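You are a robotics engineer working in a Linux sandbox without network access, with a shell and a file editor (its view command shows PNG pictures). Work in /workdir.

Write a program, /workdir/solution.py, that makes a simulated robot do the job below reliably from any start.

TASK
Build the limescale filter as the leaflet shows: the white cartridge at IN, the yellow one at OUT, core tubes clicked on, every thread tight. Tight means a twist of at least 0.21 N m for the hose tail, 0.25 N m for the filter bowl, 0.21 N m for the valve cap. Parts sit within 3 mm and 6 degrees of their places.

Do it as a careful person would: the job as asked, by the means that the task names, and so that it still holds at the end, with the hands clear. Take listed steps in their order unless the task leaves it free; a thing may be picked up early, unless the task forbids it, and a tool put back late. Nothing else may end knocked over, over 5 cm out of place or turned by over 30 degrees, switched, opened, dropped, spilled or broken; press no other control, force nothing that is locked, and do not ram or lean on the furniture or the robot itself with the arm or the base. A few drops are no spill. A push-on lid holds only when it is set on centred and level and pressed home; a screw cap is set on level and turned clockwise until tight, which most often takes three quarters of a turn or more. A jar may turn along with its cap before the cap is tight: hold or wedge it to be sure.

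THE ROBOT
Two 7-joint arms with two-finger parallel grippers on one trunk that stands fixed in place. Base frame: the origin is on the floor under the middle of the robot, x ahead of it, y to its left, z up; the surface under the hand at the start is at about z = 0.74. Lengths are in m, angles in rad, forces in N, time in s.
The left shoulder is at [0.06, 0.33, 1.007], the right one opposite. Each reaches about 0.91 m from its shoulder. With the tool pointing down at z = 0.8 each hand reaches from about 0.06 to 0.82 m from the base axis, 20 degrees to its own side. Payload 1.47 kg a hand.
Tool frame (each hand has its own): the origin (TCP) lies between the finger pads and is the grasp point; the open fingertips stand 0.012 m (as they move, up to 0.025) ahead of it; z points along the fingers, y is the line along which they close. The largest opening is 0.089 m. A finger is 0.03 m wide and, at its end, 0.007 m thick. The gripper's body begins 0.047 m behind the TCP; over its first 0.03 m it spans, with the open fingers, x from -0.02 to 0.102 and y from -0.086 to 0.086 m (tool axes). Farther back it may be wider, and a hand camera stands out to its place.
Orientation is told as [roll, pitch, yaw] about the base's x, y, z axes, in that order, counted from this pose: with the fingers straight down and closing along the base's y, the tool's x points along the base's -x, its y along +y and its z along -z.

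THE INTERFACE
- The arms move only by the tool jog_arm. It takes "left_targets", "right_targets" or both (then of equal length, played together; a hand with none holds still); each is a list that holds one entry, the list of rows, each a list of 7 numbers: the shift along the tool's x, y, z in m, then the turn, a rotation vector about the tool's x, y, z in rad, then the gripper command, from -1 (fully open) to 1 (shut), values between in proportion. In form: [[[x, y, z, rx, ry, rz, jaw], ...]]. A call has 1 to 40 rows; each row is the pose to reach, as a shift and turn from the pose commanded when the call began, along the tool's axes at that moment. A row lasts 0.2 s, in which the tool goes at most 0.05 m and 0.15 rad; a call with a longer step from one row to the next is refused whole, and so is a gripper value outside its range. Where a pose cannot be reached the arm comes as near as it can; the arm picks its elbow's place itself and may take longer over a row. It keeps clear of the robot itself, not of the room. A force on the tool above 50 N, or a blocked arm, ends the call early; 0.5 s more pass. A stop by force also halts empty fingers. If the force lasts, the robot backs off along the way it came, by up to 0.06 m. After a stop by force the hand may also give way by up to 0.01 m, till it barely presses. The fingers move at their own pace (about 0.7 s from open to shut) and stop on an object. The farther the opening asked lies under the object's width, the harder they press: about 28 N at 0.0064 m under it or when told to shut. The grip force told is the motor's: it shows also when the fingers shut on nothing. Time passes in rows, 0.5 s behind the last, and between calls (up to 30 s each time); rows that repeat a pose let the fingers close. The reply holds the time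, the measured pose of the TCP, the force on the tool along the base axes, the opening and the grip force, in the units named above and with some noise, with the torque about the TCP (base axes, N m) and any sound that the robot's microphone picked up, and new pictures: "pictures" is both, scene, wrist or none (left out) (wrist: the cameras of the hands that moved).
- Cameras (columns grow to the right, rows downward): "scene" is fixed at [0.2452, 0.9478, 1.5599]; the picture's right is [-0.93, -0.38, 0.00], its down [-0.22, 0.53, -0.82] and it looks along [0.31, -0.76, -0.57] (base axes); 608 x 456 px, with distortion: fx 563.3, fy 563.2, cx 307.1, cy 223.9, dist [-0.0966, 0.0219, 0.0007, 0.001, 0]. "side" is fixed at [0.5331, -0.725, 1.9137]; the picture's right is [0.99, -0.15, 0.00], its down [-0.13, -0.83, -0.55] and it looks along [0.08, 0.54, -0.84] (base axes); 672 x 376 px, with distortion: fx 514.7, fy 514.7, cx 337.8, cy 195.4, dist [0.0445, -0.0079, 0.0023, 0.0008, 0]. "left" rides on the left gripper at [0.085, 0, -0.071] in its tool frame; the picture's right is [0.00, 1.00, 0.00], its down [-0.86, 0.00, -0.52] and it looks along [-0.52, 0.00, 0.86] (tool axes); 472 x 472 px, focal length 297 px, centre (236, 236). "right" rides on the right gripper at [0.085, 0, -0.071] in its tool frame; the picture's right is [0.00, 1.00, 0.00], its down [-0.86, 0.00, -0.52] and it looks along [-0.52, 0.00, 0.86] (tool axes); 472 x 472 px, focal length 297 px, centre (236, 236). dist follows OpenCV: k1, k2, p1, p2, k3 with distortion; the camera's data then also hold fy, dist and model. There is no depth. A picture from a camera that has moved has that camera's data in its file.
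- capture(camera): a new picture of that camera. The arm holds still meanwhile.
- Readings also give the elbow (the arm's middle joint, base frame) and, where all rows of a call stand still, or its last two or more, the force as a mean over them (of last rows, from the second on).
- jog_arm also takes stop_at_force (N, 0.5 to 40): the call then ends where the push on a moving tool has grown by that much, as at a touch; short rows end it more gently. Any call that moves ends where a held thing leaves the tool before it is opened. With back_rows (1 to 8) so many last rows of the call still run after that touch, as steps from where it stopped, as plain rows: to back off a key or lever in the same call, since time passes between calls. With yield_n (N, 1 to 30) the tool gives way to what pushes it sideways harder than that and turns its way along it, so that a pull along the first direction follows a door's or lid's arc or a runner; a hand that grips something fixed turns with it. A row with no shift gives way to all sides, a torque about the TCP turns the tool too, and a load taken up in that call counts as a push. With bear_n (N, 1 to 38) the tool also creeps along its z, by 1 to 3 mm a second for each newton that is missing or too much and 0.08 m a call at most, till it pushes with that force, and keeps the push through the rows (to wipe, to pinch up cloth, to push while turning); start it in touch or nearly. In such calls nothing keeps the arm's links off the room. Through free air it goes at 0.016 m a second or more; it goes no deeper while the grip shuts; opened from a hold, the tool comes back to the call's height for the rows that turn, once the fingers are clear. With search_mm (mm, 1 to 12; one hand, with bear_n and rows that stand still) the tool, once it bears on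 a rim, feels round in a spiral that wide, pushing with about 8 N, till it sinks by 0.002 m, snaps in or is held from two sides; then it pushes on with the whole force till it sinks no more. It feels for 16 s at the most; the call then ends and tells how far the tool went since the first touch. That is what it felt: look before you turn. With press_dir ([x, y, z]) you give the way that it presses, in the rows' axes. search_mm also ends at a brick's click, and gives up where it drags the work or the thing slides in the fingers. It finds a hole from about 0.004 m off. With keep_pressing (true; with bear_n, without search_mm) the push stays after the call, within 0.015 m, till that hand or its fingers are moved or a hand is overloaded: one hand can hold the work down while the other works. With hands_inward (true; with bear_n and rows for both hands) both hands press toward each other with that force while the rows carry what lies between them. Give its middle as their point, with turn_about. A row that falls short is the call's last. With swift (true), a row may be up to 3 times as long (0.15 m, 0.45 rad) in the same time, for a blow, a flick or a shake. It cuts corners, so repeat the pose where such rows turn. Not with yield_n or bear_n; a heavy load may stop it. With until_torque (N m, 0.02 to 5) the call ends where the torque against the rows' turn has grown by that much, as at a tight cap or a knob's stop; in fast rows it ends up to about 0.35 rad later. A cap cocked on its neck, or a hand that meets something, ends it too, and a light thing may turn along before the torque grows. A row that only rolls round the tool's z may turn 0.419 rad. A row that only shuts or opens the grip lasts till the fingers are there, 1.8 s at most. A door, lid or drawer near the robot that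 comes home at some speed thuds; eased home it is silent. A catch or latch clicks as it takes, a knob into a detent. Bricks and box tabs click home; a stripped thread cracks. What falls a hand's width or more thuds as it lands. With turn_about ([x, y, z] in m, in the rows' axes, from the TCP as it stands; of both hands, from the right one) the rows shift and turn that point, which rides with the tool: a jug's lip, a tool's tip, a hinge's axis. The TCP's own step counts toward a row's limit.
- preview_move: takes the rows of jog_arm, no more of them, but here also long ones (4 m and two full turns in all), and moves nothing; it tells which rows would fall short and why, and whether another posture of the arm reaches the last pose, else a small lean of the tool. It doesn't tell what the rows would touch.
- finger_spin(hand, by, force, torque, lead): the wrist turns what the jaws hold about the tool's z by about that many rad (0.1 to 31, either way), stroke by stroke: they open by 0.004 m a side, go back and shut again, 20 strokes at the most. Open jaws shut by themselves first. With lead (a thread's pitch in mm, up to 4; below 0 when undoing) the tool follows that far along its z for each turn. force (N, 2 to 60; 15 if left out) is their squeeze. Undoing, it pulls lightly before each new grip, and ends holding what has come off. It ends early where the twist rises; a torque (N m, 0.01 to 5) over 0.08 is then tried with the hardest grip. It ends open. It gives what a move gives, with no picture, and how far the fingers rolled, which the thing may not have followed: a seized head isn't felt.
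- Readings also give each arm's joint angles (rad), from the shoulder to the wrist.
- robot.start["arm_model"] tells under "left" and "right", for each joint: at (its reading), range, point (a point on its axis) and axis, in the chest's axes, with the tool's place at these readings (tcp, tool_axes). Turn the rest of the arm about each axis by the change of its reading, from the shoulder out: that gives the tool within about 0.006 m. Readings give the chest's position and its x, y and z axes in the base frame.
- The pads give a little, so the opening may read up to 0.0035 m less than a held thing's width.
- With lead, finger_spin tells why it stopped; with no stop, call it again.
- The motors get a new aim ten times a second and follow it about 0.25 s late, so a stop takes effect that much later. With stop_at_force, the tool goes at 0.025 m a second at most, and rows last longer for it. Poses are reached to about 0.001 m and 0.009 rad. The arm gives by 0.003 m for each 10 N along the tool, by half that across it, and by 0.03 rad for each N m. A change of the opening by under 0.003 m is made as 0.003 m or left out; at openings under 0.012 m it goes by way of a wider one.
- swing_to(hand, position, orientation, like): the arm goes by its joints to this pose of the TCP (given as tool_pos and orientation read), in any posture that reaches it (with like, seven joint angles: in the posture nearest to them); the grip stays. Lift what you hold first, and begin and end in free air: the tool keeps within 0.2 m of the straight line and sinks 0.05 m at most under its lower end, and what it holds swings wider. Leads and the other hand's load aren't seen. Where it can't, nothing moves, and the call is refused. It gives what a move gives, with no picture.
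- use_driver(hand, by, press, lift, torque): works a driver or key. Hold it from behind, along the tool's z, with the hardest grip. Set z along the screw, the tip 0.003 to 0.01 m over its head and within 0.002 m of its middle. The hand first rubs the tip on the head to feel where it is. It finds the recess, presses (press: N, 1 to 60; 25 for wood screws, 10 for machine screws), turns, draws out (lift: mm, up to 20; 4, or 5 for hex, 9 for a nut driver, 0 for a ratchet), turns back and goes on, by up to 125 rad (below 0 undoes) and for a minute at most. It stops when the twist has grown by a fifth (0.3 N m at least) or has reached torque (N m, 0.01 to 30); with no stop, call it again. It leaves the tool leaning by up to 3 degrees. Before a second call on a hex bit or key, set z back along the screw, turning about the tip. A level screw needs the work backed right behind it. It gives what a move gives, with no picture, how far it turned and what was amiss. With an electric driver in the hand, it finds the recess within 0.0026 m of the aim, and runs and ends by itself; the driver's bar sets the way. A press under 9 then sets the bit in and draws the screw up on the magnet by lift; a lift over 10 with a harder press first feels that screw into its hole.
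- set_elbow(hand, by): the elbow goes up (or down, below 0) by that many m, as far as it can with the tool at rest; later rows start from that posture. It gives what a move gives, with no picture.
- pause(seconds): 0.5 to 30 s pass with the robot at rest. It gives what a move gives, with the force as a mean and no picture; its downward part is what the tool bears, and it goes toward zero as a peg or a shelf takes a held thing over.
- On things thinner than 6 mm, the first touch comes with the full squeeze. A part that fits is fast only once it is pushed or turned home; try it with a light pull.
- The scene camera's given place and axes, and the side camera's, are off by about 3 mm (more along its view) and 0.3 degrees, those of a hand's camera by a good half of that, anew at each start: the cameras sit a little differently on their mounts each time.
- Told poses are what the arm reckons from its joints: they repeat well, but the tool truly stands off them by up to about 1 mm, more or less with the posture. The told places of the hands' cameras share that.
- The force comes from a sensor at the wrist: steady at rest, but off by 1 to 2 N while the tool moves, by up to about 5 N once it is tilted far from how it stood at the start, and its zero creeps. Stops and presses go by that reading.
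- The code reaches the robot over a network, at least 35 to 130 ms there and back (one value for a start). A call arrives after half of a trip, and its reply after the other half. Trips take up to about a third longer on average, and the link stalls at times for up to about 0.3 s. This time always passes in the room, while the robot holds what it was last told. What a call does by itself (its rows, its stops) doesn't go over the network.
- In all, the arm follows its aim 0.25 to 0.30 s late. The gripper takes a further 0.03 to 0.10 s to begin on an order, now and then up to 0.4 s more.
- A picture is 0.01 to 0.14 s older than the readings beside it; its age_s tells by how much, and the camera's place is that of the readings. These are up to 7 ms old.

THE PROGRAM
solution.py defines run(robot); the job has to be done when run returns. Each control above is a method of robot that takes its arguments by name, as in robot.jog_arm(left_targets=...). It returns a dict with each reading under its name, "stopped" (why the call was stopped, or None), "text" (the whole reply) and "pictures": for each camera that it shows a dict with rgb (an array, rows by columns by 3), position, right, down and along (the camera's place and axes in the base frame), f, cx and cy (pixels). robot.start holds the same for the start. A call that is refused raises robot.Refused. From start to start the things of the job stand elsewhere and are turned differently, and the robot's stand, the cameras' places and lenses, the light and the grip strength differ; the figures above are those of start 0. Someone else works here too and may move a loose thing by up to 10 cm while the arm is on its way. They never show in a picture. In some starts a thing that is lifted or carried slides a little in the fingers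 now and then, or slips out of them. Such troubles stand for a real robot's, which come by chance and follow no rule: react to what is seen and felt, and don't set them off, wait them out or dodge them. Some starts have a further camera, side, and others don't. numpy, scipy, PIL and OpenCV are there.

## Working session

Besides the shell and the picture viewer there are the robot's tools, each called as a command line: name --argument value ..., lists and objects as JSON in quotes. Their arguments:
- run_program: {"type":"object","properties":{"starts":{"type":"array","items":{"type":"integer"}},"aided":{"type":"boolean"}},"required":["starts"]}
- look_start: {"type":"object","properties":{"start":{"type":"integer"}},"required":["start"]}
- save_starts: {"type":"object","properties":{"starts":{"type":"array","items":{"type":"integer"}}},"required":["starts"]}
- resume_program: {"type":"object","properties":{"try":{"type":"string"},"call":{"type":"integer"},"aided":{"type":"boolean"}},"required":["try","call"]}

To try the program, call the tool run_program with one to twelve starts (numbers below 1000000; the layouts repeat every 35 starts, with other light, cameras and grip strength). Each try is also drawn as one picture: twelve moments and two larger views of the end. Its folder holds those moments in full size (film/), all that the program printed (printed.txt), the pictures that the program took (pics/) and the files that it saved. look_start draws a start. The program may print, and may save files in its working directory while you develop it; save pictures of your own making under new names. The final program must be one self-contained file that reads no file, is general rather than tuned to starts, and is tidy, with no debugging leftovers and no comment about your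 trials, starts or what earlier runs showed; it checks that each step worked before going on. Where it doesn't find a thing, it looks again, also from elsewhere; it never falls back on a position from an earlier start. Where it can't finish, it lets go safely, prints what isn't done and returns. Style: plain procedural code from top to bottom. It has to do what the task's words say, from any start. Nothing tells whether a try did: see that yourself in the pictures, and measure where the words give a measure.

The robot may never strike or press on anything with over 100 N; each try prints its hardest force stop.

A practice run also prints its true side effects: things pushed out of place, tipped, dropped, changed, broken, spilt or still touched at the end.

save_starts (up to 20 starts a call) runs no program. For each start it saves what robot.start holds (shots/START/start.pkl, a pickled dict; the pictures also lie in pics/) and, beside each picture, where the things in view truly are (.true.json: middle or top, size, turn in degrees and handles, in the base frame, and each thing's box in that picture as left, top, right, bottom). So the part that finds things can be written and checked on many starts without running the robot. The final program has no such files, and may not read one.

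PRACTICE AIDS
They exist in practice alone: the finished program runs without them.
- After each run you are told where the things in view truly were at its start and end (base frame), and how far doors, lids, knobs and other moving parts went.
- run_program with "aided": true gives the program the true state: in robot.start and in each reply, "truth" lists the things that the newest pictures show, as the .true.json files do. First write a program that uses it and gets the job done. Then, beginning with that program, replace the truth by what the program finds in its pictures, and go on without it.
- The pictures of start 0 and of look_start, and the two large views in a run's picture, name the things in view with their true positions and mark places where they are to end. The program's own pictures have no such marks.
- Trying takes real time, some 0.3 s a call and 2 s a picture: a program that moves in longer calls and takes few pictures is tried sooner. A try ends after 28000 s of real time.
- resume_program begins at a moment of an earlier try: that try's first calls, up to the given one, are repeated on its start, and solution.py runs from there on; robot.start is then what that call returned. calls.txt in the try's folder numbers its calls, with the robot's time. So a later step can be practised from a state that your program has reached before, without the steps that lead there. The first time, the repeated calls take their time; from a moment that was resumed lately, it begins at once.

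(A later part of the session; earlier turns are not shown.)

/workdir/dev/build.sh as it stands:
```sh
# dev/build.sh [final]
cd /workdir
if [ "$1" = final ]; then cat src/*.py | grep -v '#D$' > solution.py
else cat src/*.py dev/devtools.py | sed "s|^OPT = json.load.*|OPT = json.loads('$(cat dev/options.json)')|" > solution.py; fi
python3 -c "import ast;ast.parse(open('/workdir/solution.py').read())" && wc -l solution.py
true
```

```bash
cd /workdir; ls runs | tail -3; for d in runs/039_*; do echo "== $d"; ls $d; done | head -40; cat /tmp/t89.txt | tail -20
```

```text
039_start452
039_start453
039_start454
== runs/039_start450
calls.txt
film
film.png
lk
log.txt
ov
pics
printed.txt
solution.py
st
== runs/039_start451
calls.txt
film
film.png
lk
log.txt
ov
pics
printed.txt
solution.py
st
== runs/039_start452
calls.txt
film
film.png
lk
log.txt
ov
pics
printed.txt
solution.py
st
== runs/039_start453
calls.txt
film
film.png
lk
log.txt
ov
tube [ 604.1 -183.5  784.2] 1.07 True
ring [ 562.3 -280.6  752.8] 1.06 True
tube [606.1 246.5 784. ] 1.04 True
cap [522.2 149.8 756.2] 0.96 True
ring [587.8 300.5 752.8] 1.1 True
white cartridge [ 644.1 -198.7  778.9] 0.98 True
gasket [ 689.2 -268.6  756.9] 0.94 True
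strainer [482.3   3.9 751.5] 0.93 True
tail [ 542.2 -113.4  762.9] 0.93 True
tail [576.   -4.4 762.6] 0.93 True
strainer [520.6   7.7 751.4] 0.91 True
valve [517.6  78.3 752.1] 0.89 True
bowl [ 825.1 -242.7  771.7] 0.86 True
yellow cartridge [699.9 216.  778.7] 0.77 False
bowl [765.7 266.3 786.2] 0.7 False
gasket [690.7 331.6 756.9] 0.62 False
[(array([522.2, 149.8, 756.2]), np.float64(0.96)), (array([756.9, 269.3, 761. ]), np.float64(0.51))]
[(array([454.7, -76.7, 752.5]), array([0., 0., 1.]), np.float64(1.21), array([0.81, 2.99])), (array([251. ,  38.6, 754. ]), array([0.64, 0.77, 0.  ]), np.float64(0.61), array([0.47, 1.  ]))]
```

```bash
cd /workdir; sh dev/build.sh final; wc -l solution.py; awk 'length>120' solution.py | wc -l; grep -n "#D\|truth\|open(" solution.py | head; diff /tmp/solution_038.py solution.py
```

```text
2143 solution.py
2143 solution.py
0
1684c1684
<     release(hand, widths(now.held[hand])[1])
---
>     release(hand, max(widths(now.held[hand])[1], reading(hand, 'finger_gap') + 0.01))
2055a2056,2065
> def check_hold(hand):
>     """Tells from the fingers' gap whether the part is gone, or has caught askew and may hang lower than usual."""
>     gap = set_opening(hand, 0)
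>     if gap < 0.002:
>         now.lost_at, now.held[hand] = pose(hand)[0], None
>     elif abs(gap - widths(now.held[hand])[0]) > 0.005:
>         now.held[hand] = straight_hold(now.held[hand].kind)
>         now.held[hand].middle[2] += 0.02
> 
> 
2059,2060c2069,2070
<         if now.held[hand] and abs(reading(hand, 'finger_gap') - widths(now.held[hand])[0]) > 0.005:
<             now.lost_at, now.held[hand] = pose(hand)[0], None
---
>         if now.held[hand]:
>             check_hold(hand)
2096c2106
<         release(hand, widths(now.held[hand])[1])
---
>         release(hand, WIDEST)
```

```bash
cd /workdir; for d in runs/039_*; do echo "== $d"; grep -n "hold\|SPIGOT\|AFTER" $d/log.txt | head -8; tail -3 $d/printed.txt; done; sed -n 2040,2143p solution.py
```

```text
== runs/039_start450
26:[86 163s r369] SPIGOT 0.0129
28:[88 165s r374]    hold 0.0129
34:[105 190s r420] AFTER ['tai(503.2,219.8,763.5 t90 y-56 m0.93)', 'tai(408.9,-92.8,764.5 m1.01)'] []
Trouble: test.
== runs/039_start451
26:[74 141s r344] SPIGOT 0.0133
28:[76 143s r348]    hold 0.0133
36:[96 177s r411] AFTER ['tai(465.7,124.0,754.4 t115 y-53 m1.08)', 'tai(456.5,-121.7,764.2 m1.07)'] []
Trouble: the left hand did not get where it was sent.
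Trouble: test.
== runs/039_start452
17:[63 104s r260]    hold 0.0141
25:[83 133s r319] AFTER ['tub(554.8,-233.8,784.1 m0.97)', 'tub(411.4,133.8,777.4 m1.12)'] []
Trouble: test.
Trouble: the tube was not held as it seemed.
== runs/039_start453
14:[47 85s r163]    hold 0.0384
22:[68 120s r221] AFTER ['rin(493.8,430.8,751.6 m1.19)', 'rin(409.4,-91.7,745.9 m1.28)'] []
Trouble: test.
Trouble: the ring was not held as it seemed.
== runs/039_start454
12:[45 82s r224]    hold 0.0
21:[61 98s r255] AFTER ['rin(565.3,266.5,752.2 m1.07)', 'rin(510.8,-300.4,753.0 m1.32)'] []
Trouble: test.
    if kind in THREAD:
        screw_on(hand, kind, socket)
    top = max(FITTING[kind].seat + LENGTH[kind], SOCKET[socket][4])
    shift(hand, (top + 0.04 - pose(hand)[0][2]) * UP)
    view = look(hand)
    see_head(view, socket)
    if kind in THREAD or shows_seated(view, kind, socket):
        return
    if not any(shows_seated(view, kind, socket) for view in views_around(hand, spot_of(socket, now.head), 0.97)):
        now.fitted.remove((kind, socket))
        forget(seated(kind, socket), f'is not to be seen at the {socket}')


# ---------------------------------------------------------------- the job


def check_hold(hand):
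    """Tells from the fingers' gap whether the part is gone, or has caught askew and may hang lower than usual."""
    gap = set_opening(hand, 0)
    if gap < 0.002:
        now.lost_at, now.held[hand] = pose(hand)[0], None
    elif abs(gap - widths(now.held[hand])[0]) > 0.005:
        now.held[hand] = straight_hold(now.held[hand].kind)
        now.held[hand].middle[2] += 0.02


def clear_hands(thorough):
    """Lifts both hands clear, and sets down what one of them still holds."""
    for hand in SIDE:
        if now.held[hand]:
            check_hold(hand)
        lift(hand, min(0.9, pose(hand)[0][2] + 0.08))
    for hand in SIDE:
        if thorough:
            straighten(hand)
    for hand in SIDE:
        if now.held[hand]:
            put_down(hand, list(SIDE))
            lose(now.loose[-1])


def persist(action, *arguments):
    """Does the action; after a trouble it clears up, looks again and starts the action anew."""
    tangled = False
    for attempt in range(8):
        try:
            if attempt:
                clear_hands(thorough=tangled or attempt > 1)
            if attempt and action is not survey:
                if not now.head_known:
                    survey()
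                find_missing()
            return action(*arguments)
        except Trouble as trouble:
            print(f'Trouble: {trouble}.')
            tangled = isinstance(trouble, ArmTrouble)
    raise Trouble('the same step went wrong again and again')


def set_down_anywhere(hand):
    """Lowers the held part just as it is held, in the middle of the widest bare stretch of the table."""
    room = ndimage.distance_transform_edt((now.bare > 0) & (height_map() < TABLE + 0.001))
    spot = CORNER + CELL * np.array(np.unravel_index(room.argmax(), GRID))
    lift(hand, 0.97)
    shift(hand, np.append(spot - pose(hand)[0][:2], 0))
    if feel(hand, (TABLE - pose(hand)[0][2]) * UP, 3):
        release(hand, WIDEST)


def let_go():
    """Leaves both hands empty and at their sides."""
    for attempt in range(4):
        try:
            for hand in SIDE:
                if attempt > 1 and now.held[hand]:
                    set_down_anywhere(hand)
            clear_hands(thorough=attempt > 0)
            for hand in SIDE:
                park(hand)
            return
        except Trouble as trouble:
            print(f'Trouble: {trouble}.')


def run(robot):
    vars(now).update(
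        robot=robot, reply=robot.start, opening=dict.fromkeys(SIDE, WIDEST), held=dict.fromkeys(SIDE),
        mount_error={hand: np.zeros(6) for hand in SIDE}, balance={hand: np.ones(3, np.float32) for hand in SIDE},
        floor=np.full(GRID, TABLE), clutter=np.full(GRID, 0.14), head=np.zeros(3), head_known=False,
        origin=np.zeros(3), loose=[], fitted=[], done=[], phantoms=[], blocked=[], first_views=[], lost_at=None,
        last_put=None, sweeps=0, clicked=False)
    try:
        persist(survey)
        if missing_kinds():
            persist(find_missing)
        persist(stand_bowls_up)
        for step in STEPS:
            persist(fit, *step)
            now.done.append(step)
    except Trouble as trouble:
        print(f'Stopped: {trouble}.')
    let_go()
    undone = [f'{kind} at the {socket}' for kind, socket in STEPS if (kind, socket) not in now.done]
    print(f'Not done: {", ".join(undone)}.' if undone else 'The filter is built.')
```

View /workdir/pics/end038.png

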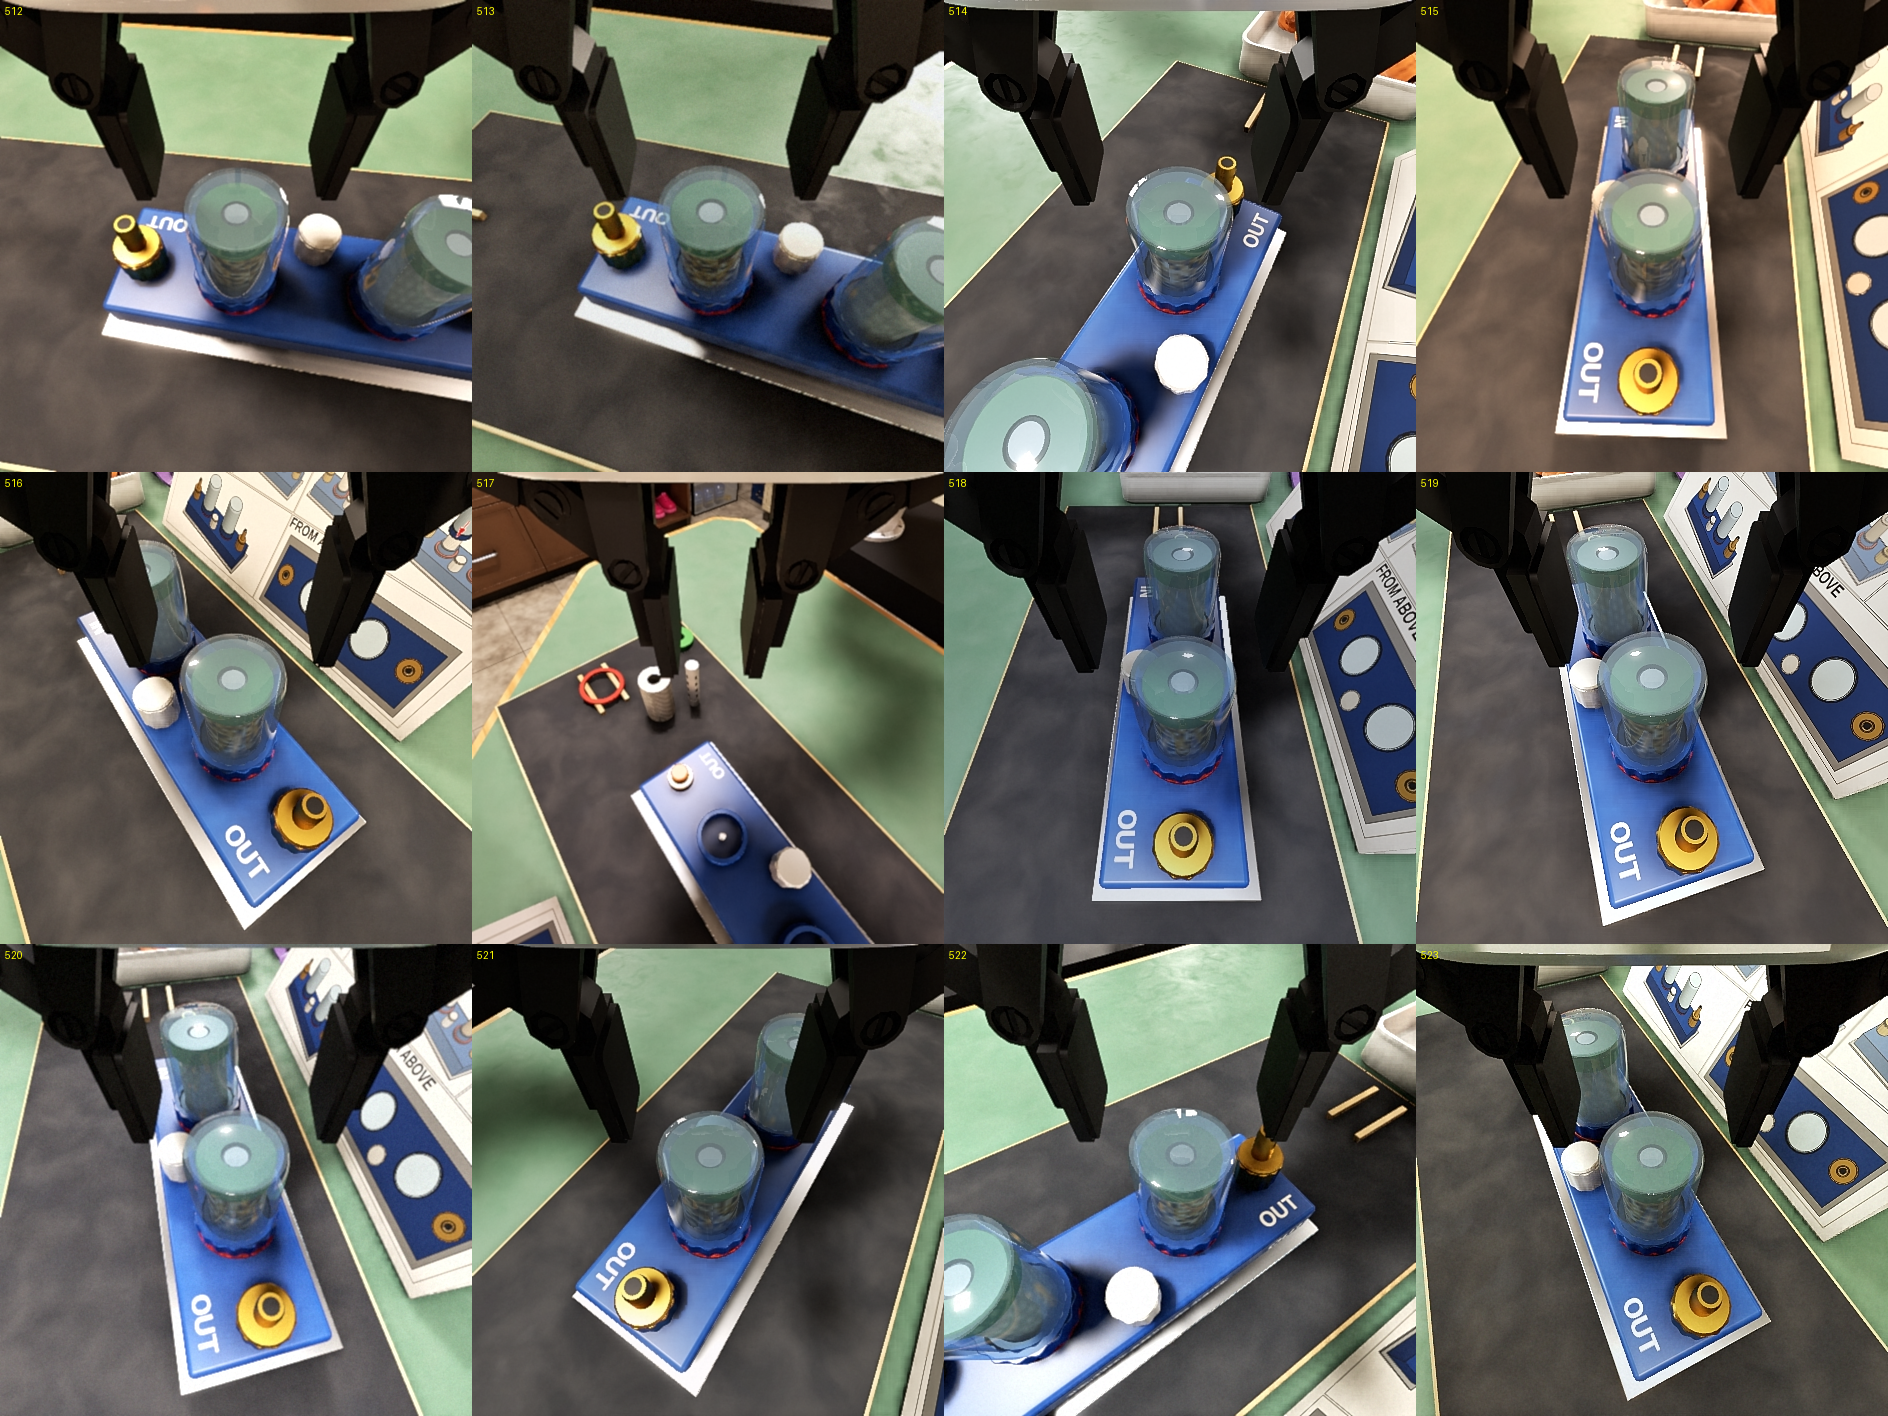

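```bash
cd /workdir; cp solution.py /tmp/solution_040.py; python3 -c "import ast;ast.parse(open('solution.py').read())"; python3 -m pyflakes solution.py 2>&1 | head
```

```text
python3.13: No module named pyflakes
```

run_program --starts '[517,524,525,526,527,528,529,530,531,532,533,534]'

```text
start 517: the program ran to its end; ended at 1244 s after 681 calls; force stops 0; side effects: none; picture: runs/040_start517/film.png
truly, at the start (base frame, m): filter head middle [0.701, 0.032, 0.772], turned -90.0 degrees; mesh strainer middle [0.52, 0.008, 0.751], turned -1.0 degrees; bowl gasket middle [0.69, 0.332, 0.757], turned -90.0 degrees; string cartridge middle [0.645, -0.198, 0.779], turned 85.0 degrees; centring ring middle [0.587, 0.301, 0.753], turned 41.0 degrees; mesh strainer middle [0.482, 0.004, 0.751], turned 157.0 degrees; bowl gasket middle [0.69, -0.268, 0.757], turned -90.0 degrees; crystal cartridge middle [0.699, 0.217, 0.779], turned -10.0 degrees; centring ring middle [0.563, -0.28, 0.753], turned 113.0 degrees; bypass valve middle [0.517, 0.079, 0.752], turned -82.0 degrees; hose tail middle [0.575, -0.004, 0.763], turned -80.0 degrees; core tube middle [0.605, 0.247, 0.784], turned -90.0 degrees; filter bowl middle [0.765, 0.267, 0.786], turned -90.0 degrees; hose tail middle [0.543, -0.113, 0.763], turned -158.0 degrees; core tube middle [0.605, -0.183, 0.784], turned -90.0 degrees; filter bowl middle [0.826, -0.243, 0.772], turned -4.0 degrees
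truly, at the end (base frame, m): filter head middle [0.677, 0.019, 0.772], turned -90.0 degrees; mesh strainer middle [0.681, 0.136, 0.792], turned -18.0 degrees; bowl gasket middle [0.69, 0.332, 0.757], turned -90.0 degrees; string cartridge middle [0.645, -0.198, 0.779], turned 85.0 degrees; centring ring middle [0.587, 0.301, 0.753], turned 41.0 degrees; mesh strainer middle [0.681, -0.1, 0.792], turned 132.0 degrees; bowl gasket middle [0.682, 0.071, 0.783], turned -96.0 degrees; crystal cartridge middle [0.699, 0.217, 0.779], turned -10.0 degrees; centring ring middle [0.563, -0.28, 0.753], turned 113.0 degrees; bypass valve middle [0.651, 0.018, 0.793], turned -115.0 degrees; hose tail middle [0.682, 0.137, 0.806], turned 42.0 degrees; core tube middle [0.605, 0.247, 0.784], turned -90.0 degrees; filter bowl middle [0.765, 0.267, 0.786], turned -90.0 degrees; hose tail middle [0.681, -0.099, 0.806], turned 13.0 degrees; core tube middle [0.605, -0.183, 0.784], turned -90.0 degrees; filter bowl middle [0.442, -0.238, 0.779], turned -61.0 degrees
Trouble: the left hand did not get where it was sent.
Trouble: the left hand did not get where it was sent.
Trouble: the part slipped out of the fingers.
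Trouble: no gasket was found.
Trouble: no gasket was found.
Trouble: no gasket was found.
Trouble: no gasket was found.
Trouble: no gasket was found.
Trouble: no gasket was found.
Trouble: no gasket was found.
Trouble: no gasket was found.
Stopped: the same step went wrong again and again.
Not done: gasket at the OUT neck, tube at the IN neck, tube at the OUT neck, white cartridge at the IN neck, yellow cartridge at the OUT neck, ring at the IN neck, ring at the OUT neck, bowl at the IN neck, bowl at the OUT neck.

start 524: the program ran to its end; ended at 1136 s after 574 calls; force stops 0; side effects: none; picture: runs/040_start524/film.png
truly, at the start (base frame, m): filter head middle [0.651, -0.018, 0.772], turned -90.0 degrees; mesh strainer middle [0.55, 0.01, 0.758], turned -149.0 degrees; bowl gasket middle [0.64, 0.282, 0.757], turned -90.0 degrees; string cartridge middle [0.63, -0.228, 0.779], turned -90.0 degrees; centring ring middle [0.565, 0.268, 0.753], turned -6.0 degrees; mesh strainer middle [0.418, -0.056, 0.751], turned -61.0 degrees; bowl gasket middle [0.64, -0.318, 0.757], turned -90.0 degrees; crystal cartridge middle [0.607, 0.165, 0.779], turned -50.0 degrees; centring ring middle [0.512, -0.301, 0.753], turned -54.0 degrees; bypass valve middle [0.413, 0.05, 0.752], turned -28.0 degrees; hose tail middle [0.553, 0.122, 0.763], turned -67.0 degrees; core tube middle [0.555, 0.197, 0.784], turned -90.0 degrees; filter bowl middle [0.715, 0.217, 0.786], turned -90.0 degrees; hose tail middle [0.462, -0.207, 0.755], turned 152.0 degrees; core tube middle [0.555, -0.233, 0.784], turned -90.0 degrees; filter bowl middle [0.752, -0.285, 0.774], turned -54.0 degrees
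truly, at the end (base frame, m): filter head middle [0.649, -0.018, 0.772], turned -89.0 degrees; mesh strainer middle [0.652, 0.1, 0.792], turned -128.0 degrees; bowl gasket middle [0.64, 0.282, 0.757], turned -90.0 degrees; string cartridge middle [0.63, -0.228, 0.779], turned -90.0 degrees; centring ring middle [0.565, 0.268, 0.753], turned -6.0 degrees; mesh strainer middle [0.655, -0.136, 0.792], turned -48.0 degrees; bowl gasket middle [0.653, 0.033, 0.783], turned -19.0 degrees; crystal cartridge middle [0.607, 0.165, 0.779], turned -50.0 degrees; centring ring middle [0.512, -0.301, 0.753], turned -54.0 degrees; bypass valve middle [0.622, -0.019, 0.793], turned -21.0 degrees; hose tail middle [0.652, 0.1, 0.806], turned -139.0 degrees; core tube middle [0.555, 0.197, 0.784], turned -90.0 degrees; filter bowl middle [0.715, 0.217, 0.786], turned -90.0 degrees; hose tail middle [0.654, -0.136, 0.806], turned 23.0 degrees; core tube middle [0.555, -0.233, 0.784], turned -90.0 degrees; filter bowl middle [0.41, -0.405, 0.779], turned 45.0 degrees
Trouble: the strainer is not where it was.
Trouble: no gasket was found.
Trouble: no gasket was found.
Trouble: no gasket was found.
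Trouble: no gasket was found.
Trouble: no gasket was found.
Trouble: no gasket was found.
Trouble: no gasket was found.
Trouble: no gasket was found.
Stopped: the same step went wrong again and again.
Not done: gasket at the OUT neck, tube at the IN neck, tube at the OUT neck, white cartridge at the IN neck, yellow cartridge at the OUT neck, ring at the IN neck, ring at the OUT neck, bowl at the IN neck, bowl at the OUT neck.

start 525: the program ran to its end; ended at 1385 s after 662 calls; force stops 0; side effects: none; picture: runs/040_start525/film.png
truly, at the start (base frame, m): filter head middle [0.701, -0.018, 0.772], turned -90.0 degrees; mesh strainer middle [0.552, 0.112, 0.758], turned 85.0 degrees; bowl gasket middle [0.69, 0.282, 0.757], turned -90.0 degrees; string cartridge middle [0.65, -0.245, 0.779], turned 117.0 degrees; centring ring middle [0.605, 0.282, 0.753], turned -90.0 degrees; mesh strainer middle [0.478, 0.018, 0.751], turned 45.0 degrees; bowl gasket middle [0.69, -0.318, 0.757], turned -90.0 degrees; crystal cartridge middle [0.68, 0.192, 0.779], turned -90.0 degrees; centring ring middle [0.537, -0.334, 0.753], turned -35.0 degrees; bypass valve middle [0.581, 0.103, 0.759], turned -35.0 degrees; hose tail middle [0.444, -0.035, 0.756], turned 83.0 degrees; core tube middle [0.605, 0.197, 0.784], turned -90.0 degrees; filter bowl middle [0.765, 0.217, 0.786], turned -90.0 degrees; hose tail middle [0.554, -0.146, 0.763], turned 91.0 degrees; core tube middle [0.605, -0.233, 0.784], turned -90.0 degrees; filter bowl middle [0.771, -0.293, 0.774], turned -97.0 degrees
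truly, at the end (base frame, m): filter head middle [0.68, -0.013, 0.772], turned -92.0 degrees; mesh strainer middle [0.687, 0.105, 0.792], turned 69.0 degrees; bowl gasket middle [0.685, 0.039, 0.783], turned -144.0 degrees; string cartridge middle [0.685, 0.038, 0.813], turned -41.0 degrees; centring ring middle [0.686, 0.039, 0.851], turned -106.0 degrees; mesh strainer middle [0.681, -0.131, 0.792], turned 15.0 degrees; bowl gasket middle [0.683, -0.065, 0.783], turned -27.0 degrees; crystal cartridge middle [0.682, -0.065, 0.813], turned 150.0 degrees; centring ring middle [0.683, -0.065, 0.851], turned -8.0 degrees; bypass valve middle [0.654, -0.013, 0.793], turned -67.0 degrees; hose tail middle [0.687, 0.105, 0.806], turned -122.0 degrees; core tube middle [0.686, 0.039, 0.819], turned -103.0 degrees; filter bowl middle [0.686, 0.039, 0.824], turned 38.0 degrees; hose tail middle [0.681, -0.131, 0.806], turned 97.0 degrees; core tube middle [0.683, -0.065, 0.819], turned -80.0 degrees; filter bowl middle [0.683, -0.065, 0.824], turned 75.0 degrees
Trouble: the part slipped out of the fingers.
Trouble: the tail is not where it was.
Trouble: the part slipped out of the fingers.
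The filter is built.

start 526: the program ran to its end; ended at 1316 s after 610 calls; force stops 0; side effects: none; picture: runs/040_start526/film.png
truly, at the start (base frame, m): filter head middle [0.687, 0.087, 0.772], turned -91.0 degrees; mesh strainer middle [0.489, -0.01, 0.758], turned 32.0 degrees; bowl gasket middle [0.64, 0.382, 0.757], turned -90.0 degrees; string cartridge middle [0.704, -0.137, 0.779], turned -2.0 degrees; centring ring middle [0.513, 0.368, 0.753], turned -108.0 degrees; mesh strainer middle [0.384, 0.034, 0.751], turned 77.0 degrees; bowl gasket middle [0.64, -0.218, 0.757], turned -90.0 degrees; crystal cartridge middle [0.646, 0.289, 0.779], turned -177.0 degrees; centring ring middle [0.51, -0.233, 0.753], turned 9.0 degrees; bypass valve middle [0.49, 0.159, 0.759], turned -164.0 degrees; hose tail middle [0.396, 0.118, 0.756], turned 170.0 degrees; core tube middle [0.555, 0.297, 0.784], turned -90.0 degrees; filter bowl middle [0.715, 0.317, 0.786], turned -90.0 degrees; hose tail middle [0.511, -0.071, 0.763], turned -150.0 degrees; core tube middle [0.555, -0.133, 0.784], turned -90.0 degrees; filter bowl middle [0.724, -0.225, 0.774], turned 148.0 degrees
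truly, at the end (base frame, m): filter head middle [0.677, 0.092, 0.772], turned -92.0 degrees; mesh strainer middle [0.677, -0.026, 0.792], turned 9.0 degrees; bowl gasket middle [0.683, 0.145, 0.783], turned -141.0 degrees; string cartridge middle [0.683, 0.144, 0.813], turned -92.0 degrees; centring ring middle [0.683, 0.144, 0.851], turned -122.0 degrees; mesh strainer middle [0.686, 0.21, 0.792], turned 114.0 degrees; bowl gasket middle [0.68, 0.04, 0.783], turned -82.0 degrees; crystal cartridge middle [0.679, 0.04, 0.813], turned 180.0 degrees; centring ring middle [0.679, 0.04, 0.851], turned -122.0 degrees; bypass valve middle [0.651, 0.093, 0.793], turned -173.0 degrees; hose tail middle [0.686, 0.21, 0.806], turned 96.0 degrees; core tube middle [0.683, 0.144, 0.819], turned -102.0 degrees; filter bowl middle [0.683, 0.144, 0.824], turned -109.0 degrees; hose tail middle [0.676, -0.026, 0.806], turned -122.0 degrees; core tube middle [0.679, 0.04, 0.819], turned -64.0 degrees; filter bowl middle [0.679, 0.04, 0.824], turned 139.0 degrees
Trouble: the part slipped out of the fingers.
Trouble: the right hand did not get where it was sent.
The filter is built.

start 527: the program ran to its end; ended at 1296 s after 586 calls; force stops 0; side effects: none; picture: runs/040_start527/film.png
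truly, at the start (base frame, m): filter head middle [0.651, -0.018, 0.772], turned -90.0 degrees; mesh strainer middle [0.519, 0.079, 0.758], turned 77.0 degrees; bowl gasket middle [0.64, 0.282, 0.757], turned -90.0 degrees; string cartridge middle [0.633, -0.25, 0.779], turned 141.0 degrees; centring ring middle [0.558, 0.254, 0.753], turned 170.0 degrees; mesh strainer middle [0.407, 0.017, 0.751], turned 126.0 degrees; bowl gasket middle [0.64, -0.318, 0.757], turned -90.0 degrees; crystal cartridge middle [0.63, 0.192, 0.779], turned -90.0 degrees; centring ring middle [0.502, -0.306, 0.753], turned 153.0 degrees; bypass valve middle [0.427, -0.025, 0.752], turned -127.0 degrees; hose tail middle [0.54, 0.122, 0.771], turned -90.0 degrees; core tube middle [0.555, 0.197, 0.784], turned -90.0 degrees; filter bowl middle [0.715, 0.217, 0.786], turned -90.0 degrees; hose tail middle [0.491, -0.24, 0.763], turned -145.0 degrees; core tube middle [0.555, -0.233, 0.784], turned -90.0 degrees; filter bowl middle [0.778, -0.284, 0.771], turned 45.0 degrees
truly, at the end (base frame, m): filter head middle [0.65, -0.017, 0.772], turned -90.0 degrees; mesh strainer middle [0.654, 0.101, 0.792], turned 84.0 degrees; bowl gasket middle [0.654, 0.035, 0.783], turned -150.0 degrees; string cartridge middle [0.653, 0.035, 0.813], turned 159.0 degrees; centring ring middle [0.654, 0.035, 0.851], turned 136.0 degrees; mesh strainer middle [0.653, -0.135, 0.792], turned 98.0 degrees; bowl gasket middle [0.654, -0.069, 0.783], turned -32.0 degrees; crystal cartridge middle [0.653, -0.069, 0.813], turned 150.0 degrees; centring ring middle [0.654, -0.069, 0.851], turned 175.0 degrees; bypass valve middle [0.623, -0.017, 0.793], turned -123.0 degrees; hose tail middle [0.654, 0.101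, 0.806], turned -93.0 degrees; core tube middle [0.654, 0.035, 0.819], turned -102.0 degrees; filter bowl middle [0.654, 0.035, 0.824], turned -124.0 degrees; hose tail middle [0.653, -0.135, 0.806], turned -35.0 degrees; core tube middle [0.654, -0.069, 0.819], turned -80.0 degrees; filter bowl middle [0.654, -0.069, 0.824], turned 118.0 degrees
Trouble: the part slipped out of the fingers.
Trouble: the ring is not where it was.
The filter is built.

start 528: the program ran to its end; ended at 1196 s after 545 calls; force stops 0; side effects: none; picture: runs/040_start528/film.png
truly, at the start (base frame, m): filter head middle [0.651, -0.018, 0.772], turned -90.0 degrees; mesh strainer middle [0.531, -0.006, 0.758], turned 91.0 degrees; bowl gasket middle [0.64, 0.282, 0.757], turned -90.0 degrees; string cartridge middle [0.612, -0.242, 0.779], turned -178.0 degrees; centring ring middle [0.476, 0.278, 0.751], turned 118.0 degrees; mesh strainer middle [0.541, 0.093, 0.758], turned 4.0 degrees; bowl gasket middle [0.64, -0.318, 0.757], turned -90.0 degrees; crystal cartridge middle [0.634, 0.169, 0.779], turned -113.0 degrees; centring ring middle [0.434, -0.326, 0.746], turned -35.0 degrees; bypass valve middle [0.495, 0.042, 0.759], turned -23.0 degrees; hose tail middle [0.497, 0.081, 0.762], turned -12.0 degrees; core tube middle [0.555, 0.197, 0.784], turned -90.0 degrees; filter bowl middle [0.715, 0.217, 0.786], turned -90.0 degrees; hose tail middle [0.519, -0.132, 0.763], turned 25.0 degrees; core tube middle [0.555, -0.233, 0.784], turned -90.0 degrees; filter bowl middle [0.776, -0.243, 0.771], turned 49.0 degrees
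truly, at the end (base frame, m): filter head middle [0.648, -0.017, 0.772], turned -91.0 degrees; mesh strainer middle [0.651, -0.135, 0.792], turned 84.0 degrees; bowl gasket middle [0.654, 0.034, 0.783], turned -54.0 degrees; string cartridge middle [0.653, 0.035, 0.813], turned -153.0 degrees; centring ring middle [0.653, 0.035, 0.851], turned 45.0 degrees; mesh strainer middle [0.654, 0.101, 0.792], turned -18.0 degrees; bowl gasket middle [0.652, -0.069, 0.783], turned -31.0 degrees; crystal cartridge middle [0.651, -0.069, 0.813], turned -20.0 degrees; centring ring middle [0.652, -0.068, 0.851], turned -15.0 degrees; bypass valve middle [0.622, -0.017, 0.793], turned -36.0 degrees; hose tail middle [0.654, 0.101, 0.806], turned -149.0 degrees; core tube middle [0.653, 0.035, 0.819], turned -97.0 degrees; filter bowl middle [0.653, 0.035, 0.824], turned -124.0 degrees; hose tail middle [0.651, -0.135, 0.806], turned 28.0 degrees; core tube middle [0.652, -0.069, 0.819], turned -81.0 degrees; filter bowl middle [0.652, -0.069, 0.824], turned 48.0 degrees
Trouble: the part slipped out of the fingers.
The filter is built.

start 529: the program ran to its end; ended at 1389 s after 647 calls; force stops 0; side effects: none; picture: runs/040_start529/film.png
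truly, at the start (base frame, m): filter head middle [0.701, 0.032, 0.772], turned -90.0 degrees; mesh strainer middle [0.496, 0.102, 0.751], turned -73.0 degrees; bowl gasket middle [0.69, 0.332, 0.757], turned -90.0 degrees; string cartridge middle [0.657, -0.183, 0.779], turned -124.0 degrees; centring ring middle [0.526, 0.3, 0.751], turned 143.0 degrees; mesh strainer middle [0.428, 0.053, 0.751], turned 41.0 degrees; bowl gasket middle [0.69, -0.268, 0.757], turned -90.0 degrees; crystal cartridge middle [0.703, 0.267, 0.779], turned 71.0 degrees; centring ring middle [0.546, -0.294, 0.753], turned 81.0 degrees; bypass valve middle [0.521, -0.056, 0.746], turned -87.0 degrees; hose tail middle [0.591, 0.108, 0.763], turned 14.0 degrees; core tube middle [0.605, 0.247, 0.784], turned -90.0 degrees; filter bowl middle [0.765, 0.267, 0.786], turned -90.0 degrees; hose tail middle [0.529, -0.102, 0.755], turned -100.0 degrees; core tube middle [0.605, -0.183, 0.784], turned -90.0 degrees; filter bowl middle [0.796, -0.217, 0.773], turned -99.0 degrees
truly, at the end (base frame, m): filter head middle [0.673, 0.024, 0.772], turned -91.0 degrees; mesh strainer middle [0.679, 0.142, 0.792], turned -70.0 degrees; bowl gasket middle [0.678, 0.076, 0.783], turned -149.0 degrees; string cartridge middle [0.678, 0.076, 0.813], turned -127.0 degrees; centring ring middle [0.677, 0.076, 0.851], turned 32.0 degrees; mesh strainer middle [0.676, -0.093, 0.792], turned 19.0 degrees; bowl gasket middle [0.677, -0.028, 0.783], turned -33.0 degrees; crystal cartridge middle [0.677, -0.027, 0.813], turned -86.0 degrees; centring ring middle [0.676, -0.027, 0.851], turned 9.0 degrees; bypass valve middle [0.647, 0.024, 0.793], turned -75.0 degrees; hose tail middle [0.679, 0.142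, 0.806], turned 79.0 degrees; core tube middle [0.678, 0.076, 0.819], turned -97.0 degrees; filter bowl middle [0.676, -0.028, 0.824], turned 129.0 degrees; hose tail middle [0.676, -0.094, 0.806], turned 111.0 degrees; core tube middle [0.676, -0.028, 0.819], turned -82.0 degrees; filter bowl middle [0.678, 0.076, 0.824], turned 61.0 degrees
The filter is built.

start 530: the program ran to its end; ended at 1236 s after 559 calls; force stops 0; side effects: none; picture: runs/040_start530/film.png
truly, at the start (base frame, m): filter head middle [0.663, 0.071, 0.772], turned -95.0 degrees; mesh strainer middle [0.492, 0.017, 0.758], turned 114.0 degrees; bowl gasket middle [0.64, 0.382, 0.757], turned -90.0 degrees; string cartridge middle [0.63, -0.128, 0.779], turned -90.0 degrees; centring ring middle [0.525, 0.361, 0.753], turned -55.0 degrees; mesh strainer middle [0.496, 0.055, 0.758], turned -113.0 degrees; bowl gasket middle [0.64, -0.218, 0.757], turned -90.0 degrees; crystal cartridge middle [0.636, 0.308, 0.779], turned 151.0 degrees; centring ring middle [0.558, -0.259, 0.753], turned 31.0 degrees; bypass valve middle [0.541, 0.035, 0.759], turned -15.0 degrees; hose tail middle [0.434, 0.217, 0.756], turned 36.0 degrees; core tube middle [0.555, 0.297, 0.784], turned -90.0 degrees; filter bowl middle [0.717, 0.278, 0.774], turned -170.0 degrees; hose tail middle [0.425, -0.07, 0.755], turned 53.0 degrees; core tube middle [0.555, -0.133, 0.784], turned -90.0 degrees; filter bowl middle [0.725, -0.174, 0.774], turned -104.0 degrees
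truly, at the end (base frame, m): filter head middle [0.662, 0.073, 0.772], turned -96.0 degrees; mesh strainer middle [0.654, -0.044, 0.792], turned 99.0 degrees; bowl gasket middle [0.671, 0.124, 0.783], turned -155.0 degrees; string cartridge middle [0.671, 0.125, 0.813], turned 128.0 degrees; centring ring middle [0.671, 0.125, 0.851], turned -85.0 degrees; mesh strainer middle [0.678, 0.19, 0.792], turned -105.0 degrees; bowl gasket middle [0.661, 0.021, 0.783], turned -37.0 degrees; crystal cartridge middle [0.661, 0.022, 0.813], turned 118.0 degrees; centring ring middle [0.66, 0.022, 0.851], turned 79.0 degrees; bypass valve middle [0.637, 0.076, 0.793], turned -40.0 degrees; hose tail middle [0.654, -0.045, 0.806], turned -149.0 degrees; core tube middle [0.671, 0.125, 0.819], turned -102.0 degrees; filter bowl middle [0.671, 0.125, 0.824], turned 44.0 degrees; hose tail middle [0.678, 0.19, 0.806], turned -126.0 degrees; core tube middle [0.661, 0.021, 0.819], turned -80.0 degrees; filter bowl middle [0.661, 0.021, 0.824], turned 145.0 degrees
Trouble: the part slipped out of the fingers.
The filter is built.

start 531: the program ran to its end; ended at 1159 s after 579 calls; force stops 0; side effects: none; picture: runs/040_start531/film.png
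truly, at the start (base frame, m): filter head middle [0.651, 0.132, 0.772], turned -90.0 degrees; mesh strainer middle [0.416, 0.052, 0.751], turned -44.0 degrees; bowl gasket middle [0.64, 0.432, 0.757], turned -90.0 degrees; string cartridge middle [0.63, -0.078, 0.779], turned -90.0 degrees; centring ring middle [0.483, 0.406, 0.753], turned 0.0 degrees; mesh strainer middle [0.517, 0.023, 0.758], turned 92.0 degrees; bowl gasket middle [0.64, -0.168, 0.757], turned -90.0 degrees; crystal cartridge middle [0.645, 0.327, 0.779], turned -137.0 degrees; centring ring middle [0.506, -0.217, 0.753], turned 92.0 degrees; bypass valve middle [0.494, 0.121, 0.759], turned -109.0 degrees; hose tail middle [0.45, 0.123, 0.756], turned 79.0 degrees; core tube middle [0.555, 0.347, 0.784], turned -90.0 degrees; filter bowl middle [0.715, 0.367, 0.786], turned -90.0 degrees; hose tail middle [0.514, -0.094, 0.763], turned -57.0 degrees; core tube middle [0.555, -0.083, 0.784], turned -90.0 degrees; filter bowl middle [0.719, -0.118, 0.774], turned -169.0 degrees
truly, at the end (base frame, m): filter head middle [0.65, 0.132, 0.772], turned -92.0 degrees; mesh strainer middle [0.657, 0.25, 0.792], turned -29.0 degrees; bowl gasket middle [0.656, 0.183, 0.783], turned -50.0 degrees; string cartridge middle [0.656, 0.184, 0.813], turned -69.0 degrees; centring ring middle [0.656, 0.184, 0.851], turned -61.0 degrees; bowl gasket middle [0.653, 0.08, 0.783], turned 80.0 degrees; crystal cartridge middle [0.653, 0.08, 0.813], turned -168.0 degrees; centring ring middle [0.653, 0.08, 0.851], turned 118.0 degrees; bypass valve middle [0.624, 0.133, 0.793], turned -138.0 degrees; hose tail middle [0.658, 0.25, 0.806], turned -7.0 degrees; core tube middle [0.656, 0.184, 0.819], turned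 -113.0 degrees; filter bowl middle [0.656, 0.184, 0.824], turned -116.0 degrees; hose tail middle [0.65, 0.014, 0.806], turned 112.0 degrees; core tube middle [0.653, 0.08, 0.819], turned -65.0 degrees; filter bowl middle [0.653, 0.08, 0.824], turned 131.0 degrees; valve cap middle [0.624, 0.133, 0.795], turned 4.0 degrees
Trouble: the part slipped out of the fingers.
The filter is built.

start 532: the program ran to its end; ended at 1219 s after 558 calls; force stops 0; side effects: none; picture: runs/040_start532/film.png
truly, at the start (base frame, m): filter head middle [0.651, 0.032, 0.772], turned -90.0 degrees; mesh strainer middle [0.547, 0.175, 0.758], turned -113.0 degrees; bowl gasket middle [0.64, 0.332, 0.757], turned -90.0 degrees; string cartridge middle [0.63, -0.178, 0.779], turned -90.0 degrees; centring ring middle [0.55, 0.303, 0.753], turned 77.0 degrees; mesh strainer middle [0.504, -0.005, 0.758], turned -118.0 degrees; bowl gasket middle [0.64, -0.268, 0.757], turned -90.0 degrees; crystal cartridge middle [0.63, 0.242, 0.779], turned -90.0 degrees; centring ring middle [0.551, -0.341, 0.75], turned 124.0 degrees; bypass valve middle [0.547, 0.142, 0.759], turned -148.0 degrees; hose tail middle [0.502, 0.145, 0.763], turned 7.0 degrees; core tube middle [0.555, 0.247, 0.784], turned -90.0 degrees; filter bowl middle [0.715, 0.267, 0.786], turned -90.0 degrees; hose tail middle [0.506, -0.202, 0.763], turned -127.0 degrees; core tube middle [0.555, -0.183, 0.784], turned -90.0 degrees; filter bowl middle [0.719, -0.326, 0.772], turned -8.0 degrees
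truly, at the end (base frame, m): filter head middle [0.65, 0.034, 0.772], turned -90.0 degrees; mesh strainer middle [0.655, 0.152, 0.792], turned -128.0 degrees; bowl gasket middle [0.654, 0.087, 0.783], turned -146.0 degrees; string cartridge middle [0.654, 0.086, 0.813], turned 95.0 degrees; centring ring middle [0.655, 0.086, 0.851], turned 75.0 degrees; mesh strainer middle [0.653, -0.083, 0.792], turned -106.0 degrees; bowl gasket middle [0.655, -0.018, 0.783], turned -37.0 degrees; crystal cartridge middle [0.654, -0.018, 0.813], turned -108.0 degrees; centring ring middle [0.654, -0.018, 0.851], turned -58.0 degrees; bypass valve middle [0.625, 0.034, 0.793], turned -150.0 degrees; hose tail middle [0.655, 0.152, 0.806], turned 39.0 degrees; core tube middle [0.655, 0.086, 0.819], turned -97.0 degrees; filter bowl middle [0.655, 0.086, 0.824], turned -111.0 degrees; hose tail middle [0.654, -0.084, 0.806], turned 58.0 degrees; core tube middle [0.654, -0.018, 0.819], turned -83.0 degrees; filter bowl middle [0.654, -0.018, 0.824], turned 88.0 degrees
Trouble: the white cartridge is not where it was.
The filter is built.

start 533: the program ran to its end; ended at 1333 s after 611 calls; force stops 0; side effects: none; picture: runs/040_start533/film.png
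truly, at the start (base frame, m): filter head middle [0.701, 0.082, 0.772], turned -90.0 degrees; mesh strainer middle [0.541, 0.104, 0.758], turned -29.0 degrees; bowl gasket middle [0.69, 0.382, 0.757], turned -90.0 degrees; string cartridge middle [0.693, -0.144, 0.779], turned -18.0 degrees; centring ring middle [0.49, 0.358, 0.746], turned -111.0 degrees; mesh strainer middle [0.541, 0.171, 0.758], turned -80.0 degrees; bowl gasket middle [0.69, -0.218, 0.757], turned -90.0 degrees; crystal cartridge middle [0.694, 0.288, 0.779], turned 147.0 degrees; centring ring middle [0.545, -0.226, 0.753], turned 135.0 degrees; bypass valve middle [0.489, 0.202, 0.752], turned 176.0 degrees; hose tail middle [0.59, 0.222, 0.771], turned -90.0 degrees; core tube middle [0.605, 0.297, 0.784], turned -90.0 degrees; filter bowl middle [0.775, 0.299, 0.774], turned 133.0 degrees; hose tail middle [0.562, -0.047, 0.763], turned -39.0 degrees; core tube middle [0.605, -0.133, 0.784], turned -90.0 degrees; filter bowl middle [0.798, -0.151, 0.774], turned 73.0 degrees
truly, at the end (base frame, m): filter head middle [0.676, 0.094, 0.772], turned -94.0 degrees; mesh strainer middle [0.671, -0.023, 0.792], turned -40.0 degrees; bowl gasket middle [0.684, 0.146, 0.783], turned -146.0 degrees; string cartridge middle [0.683, 0.146, 0.813], turned -74.0 degrees; centring ring middle [0.683, 0.146, 0.851], turned -128.0 degrees; mesh strainer middle [0.687, 0.211, 0.792], turned -80.0 degrees; bowl gasket middle [0.676, 0.041, 0.783], turned -8.0 degrees; crystal cartridge middle [0.675, 0.042, 0.813], turned 128.0 degrees; centring ring middle [0.676, 0.042, 0.851], turned -32.0 degrees; bypass valve middle [0.65, 0.095, 0.793], turned 153.0 degrees; hose tail middle [0.687, 0.211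, 0.806], turned -104.0 degrees; core tube middle [0.683, 0.146, 0.819], turned -108.0 degrees; filter bowl middle [0.683, 0.146, 0.824], turned 62.0 degrees; hose tail middle [0.672, -0.024, 0.806], turned -45.0 degrees; core tube middle [0.676, 0.042, 0.819], turned -57.0 degrees; filter bowl middle [0.676, 0.042, 0.824], turned 104.0 degrees
The filter is built.

start 534: the program ran to its end; ended at 1275 s after 572 calls; force stops 0; side effects: none; picture: runs/040_start534/film.png
truly, at the start (base frame, m): filter head middle [0.651, 0.032, 0.772], turned -90.0 degrees; mesh strainer middle [0.528, 0.133, 0.758], turned 127.0 degrees; bowl gasket middle [0.64, 0.332, 0.757], turned -90.0 degrees; string cartridge middle [0.63, -0.178, 0.779], turned -90.0 degrees; centring ring middle [0.506, 0.334, 0.753], turned 167.0 degrees; mesh strainer middle [0.415, 0.036, 0.751], turned 80.0 degrees; bowl gasket middle [0.64, -0.268, 0.757], turned -90.0 degrees; crystal cartridge middle [0.649, 0.242, 0.779], turned -3.0 degrees; centring ring middle [0.55, -0.382, 0.746], turned -36.0 degrees; bypass valve middle [0.434, 0.158, 0.752], turned -1.0 degrees; hose tail middle [0.475, -0.014, 0.756], turned 17.0 degrees; core tube middle [0.555, 0.247, 0.784], turned -90.0 degrees; filter bowl middle [0.726, 0.255, 0.774], turned -77.0 degrees; hose tail middle [0.507, -0.169, 0.763], turned 42.0 degrees; core tube middle [0.555, -0.183, 0.784], turned -90.0 degrees; filter bowl middle [0.688, -0.196, 0.774], turned -94.0 degrees
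truly, at the end (base frame, m): filter head middle [0.652, 0.032, 0.772], turned -90.0 degrees; mesh strainer middle [0.656, 0.15, 0.792], turned 113.0 degrees; bowl gasket middle [0.657, 0.083, 0.783], turned -145.0 degrees; string cartridge middle [0.656, 0.084, 0.813], turned 135.0 degrees; centring ring middle [0.656, 0.083, 0.851], turned 61.0 degrees; mesh strainer middle [0.656, -0.086, 0.792], turned 49.0 degrees; bowl gasket middle [0.657, -0.021, 0.783], turned -38.0 degrees; crystal cartridge middle [0.657, -0.02, 0.813], turned -26.0 degrees; centring ring middle [0.657, -0.02, 0.851], turned 8.0 degrees; bypass valve middle [0.627, 0.032, 0.793], turned -9.0 degrees; hose tail middle [0.656, 0.15, 0.806], turned 39.0 degrees; core tube middle [0.656, 0.084, 0.819], turned -93.0 degrees; filter bowl middle [0.656, 0.084, 0.824], turned -90.0 degrees; hose tail middle [0.656, -0.086, 0.806], turned -33.0 degrees; core tube middle [0.656, -0.02, 0.819], turned -79.0 degrees; filter bowl middle [0.656, -0.02, 0.824], turned -44.0 degrees
The filter is built.
```

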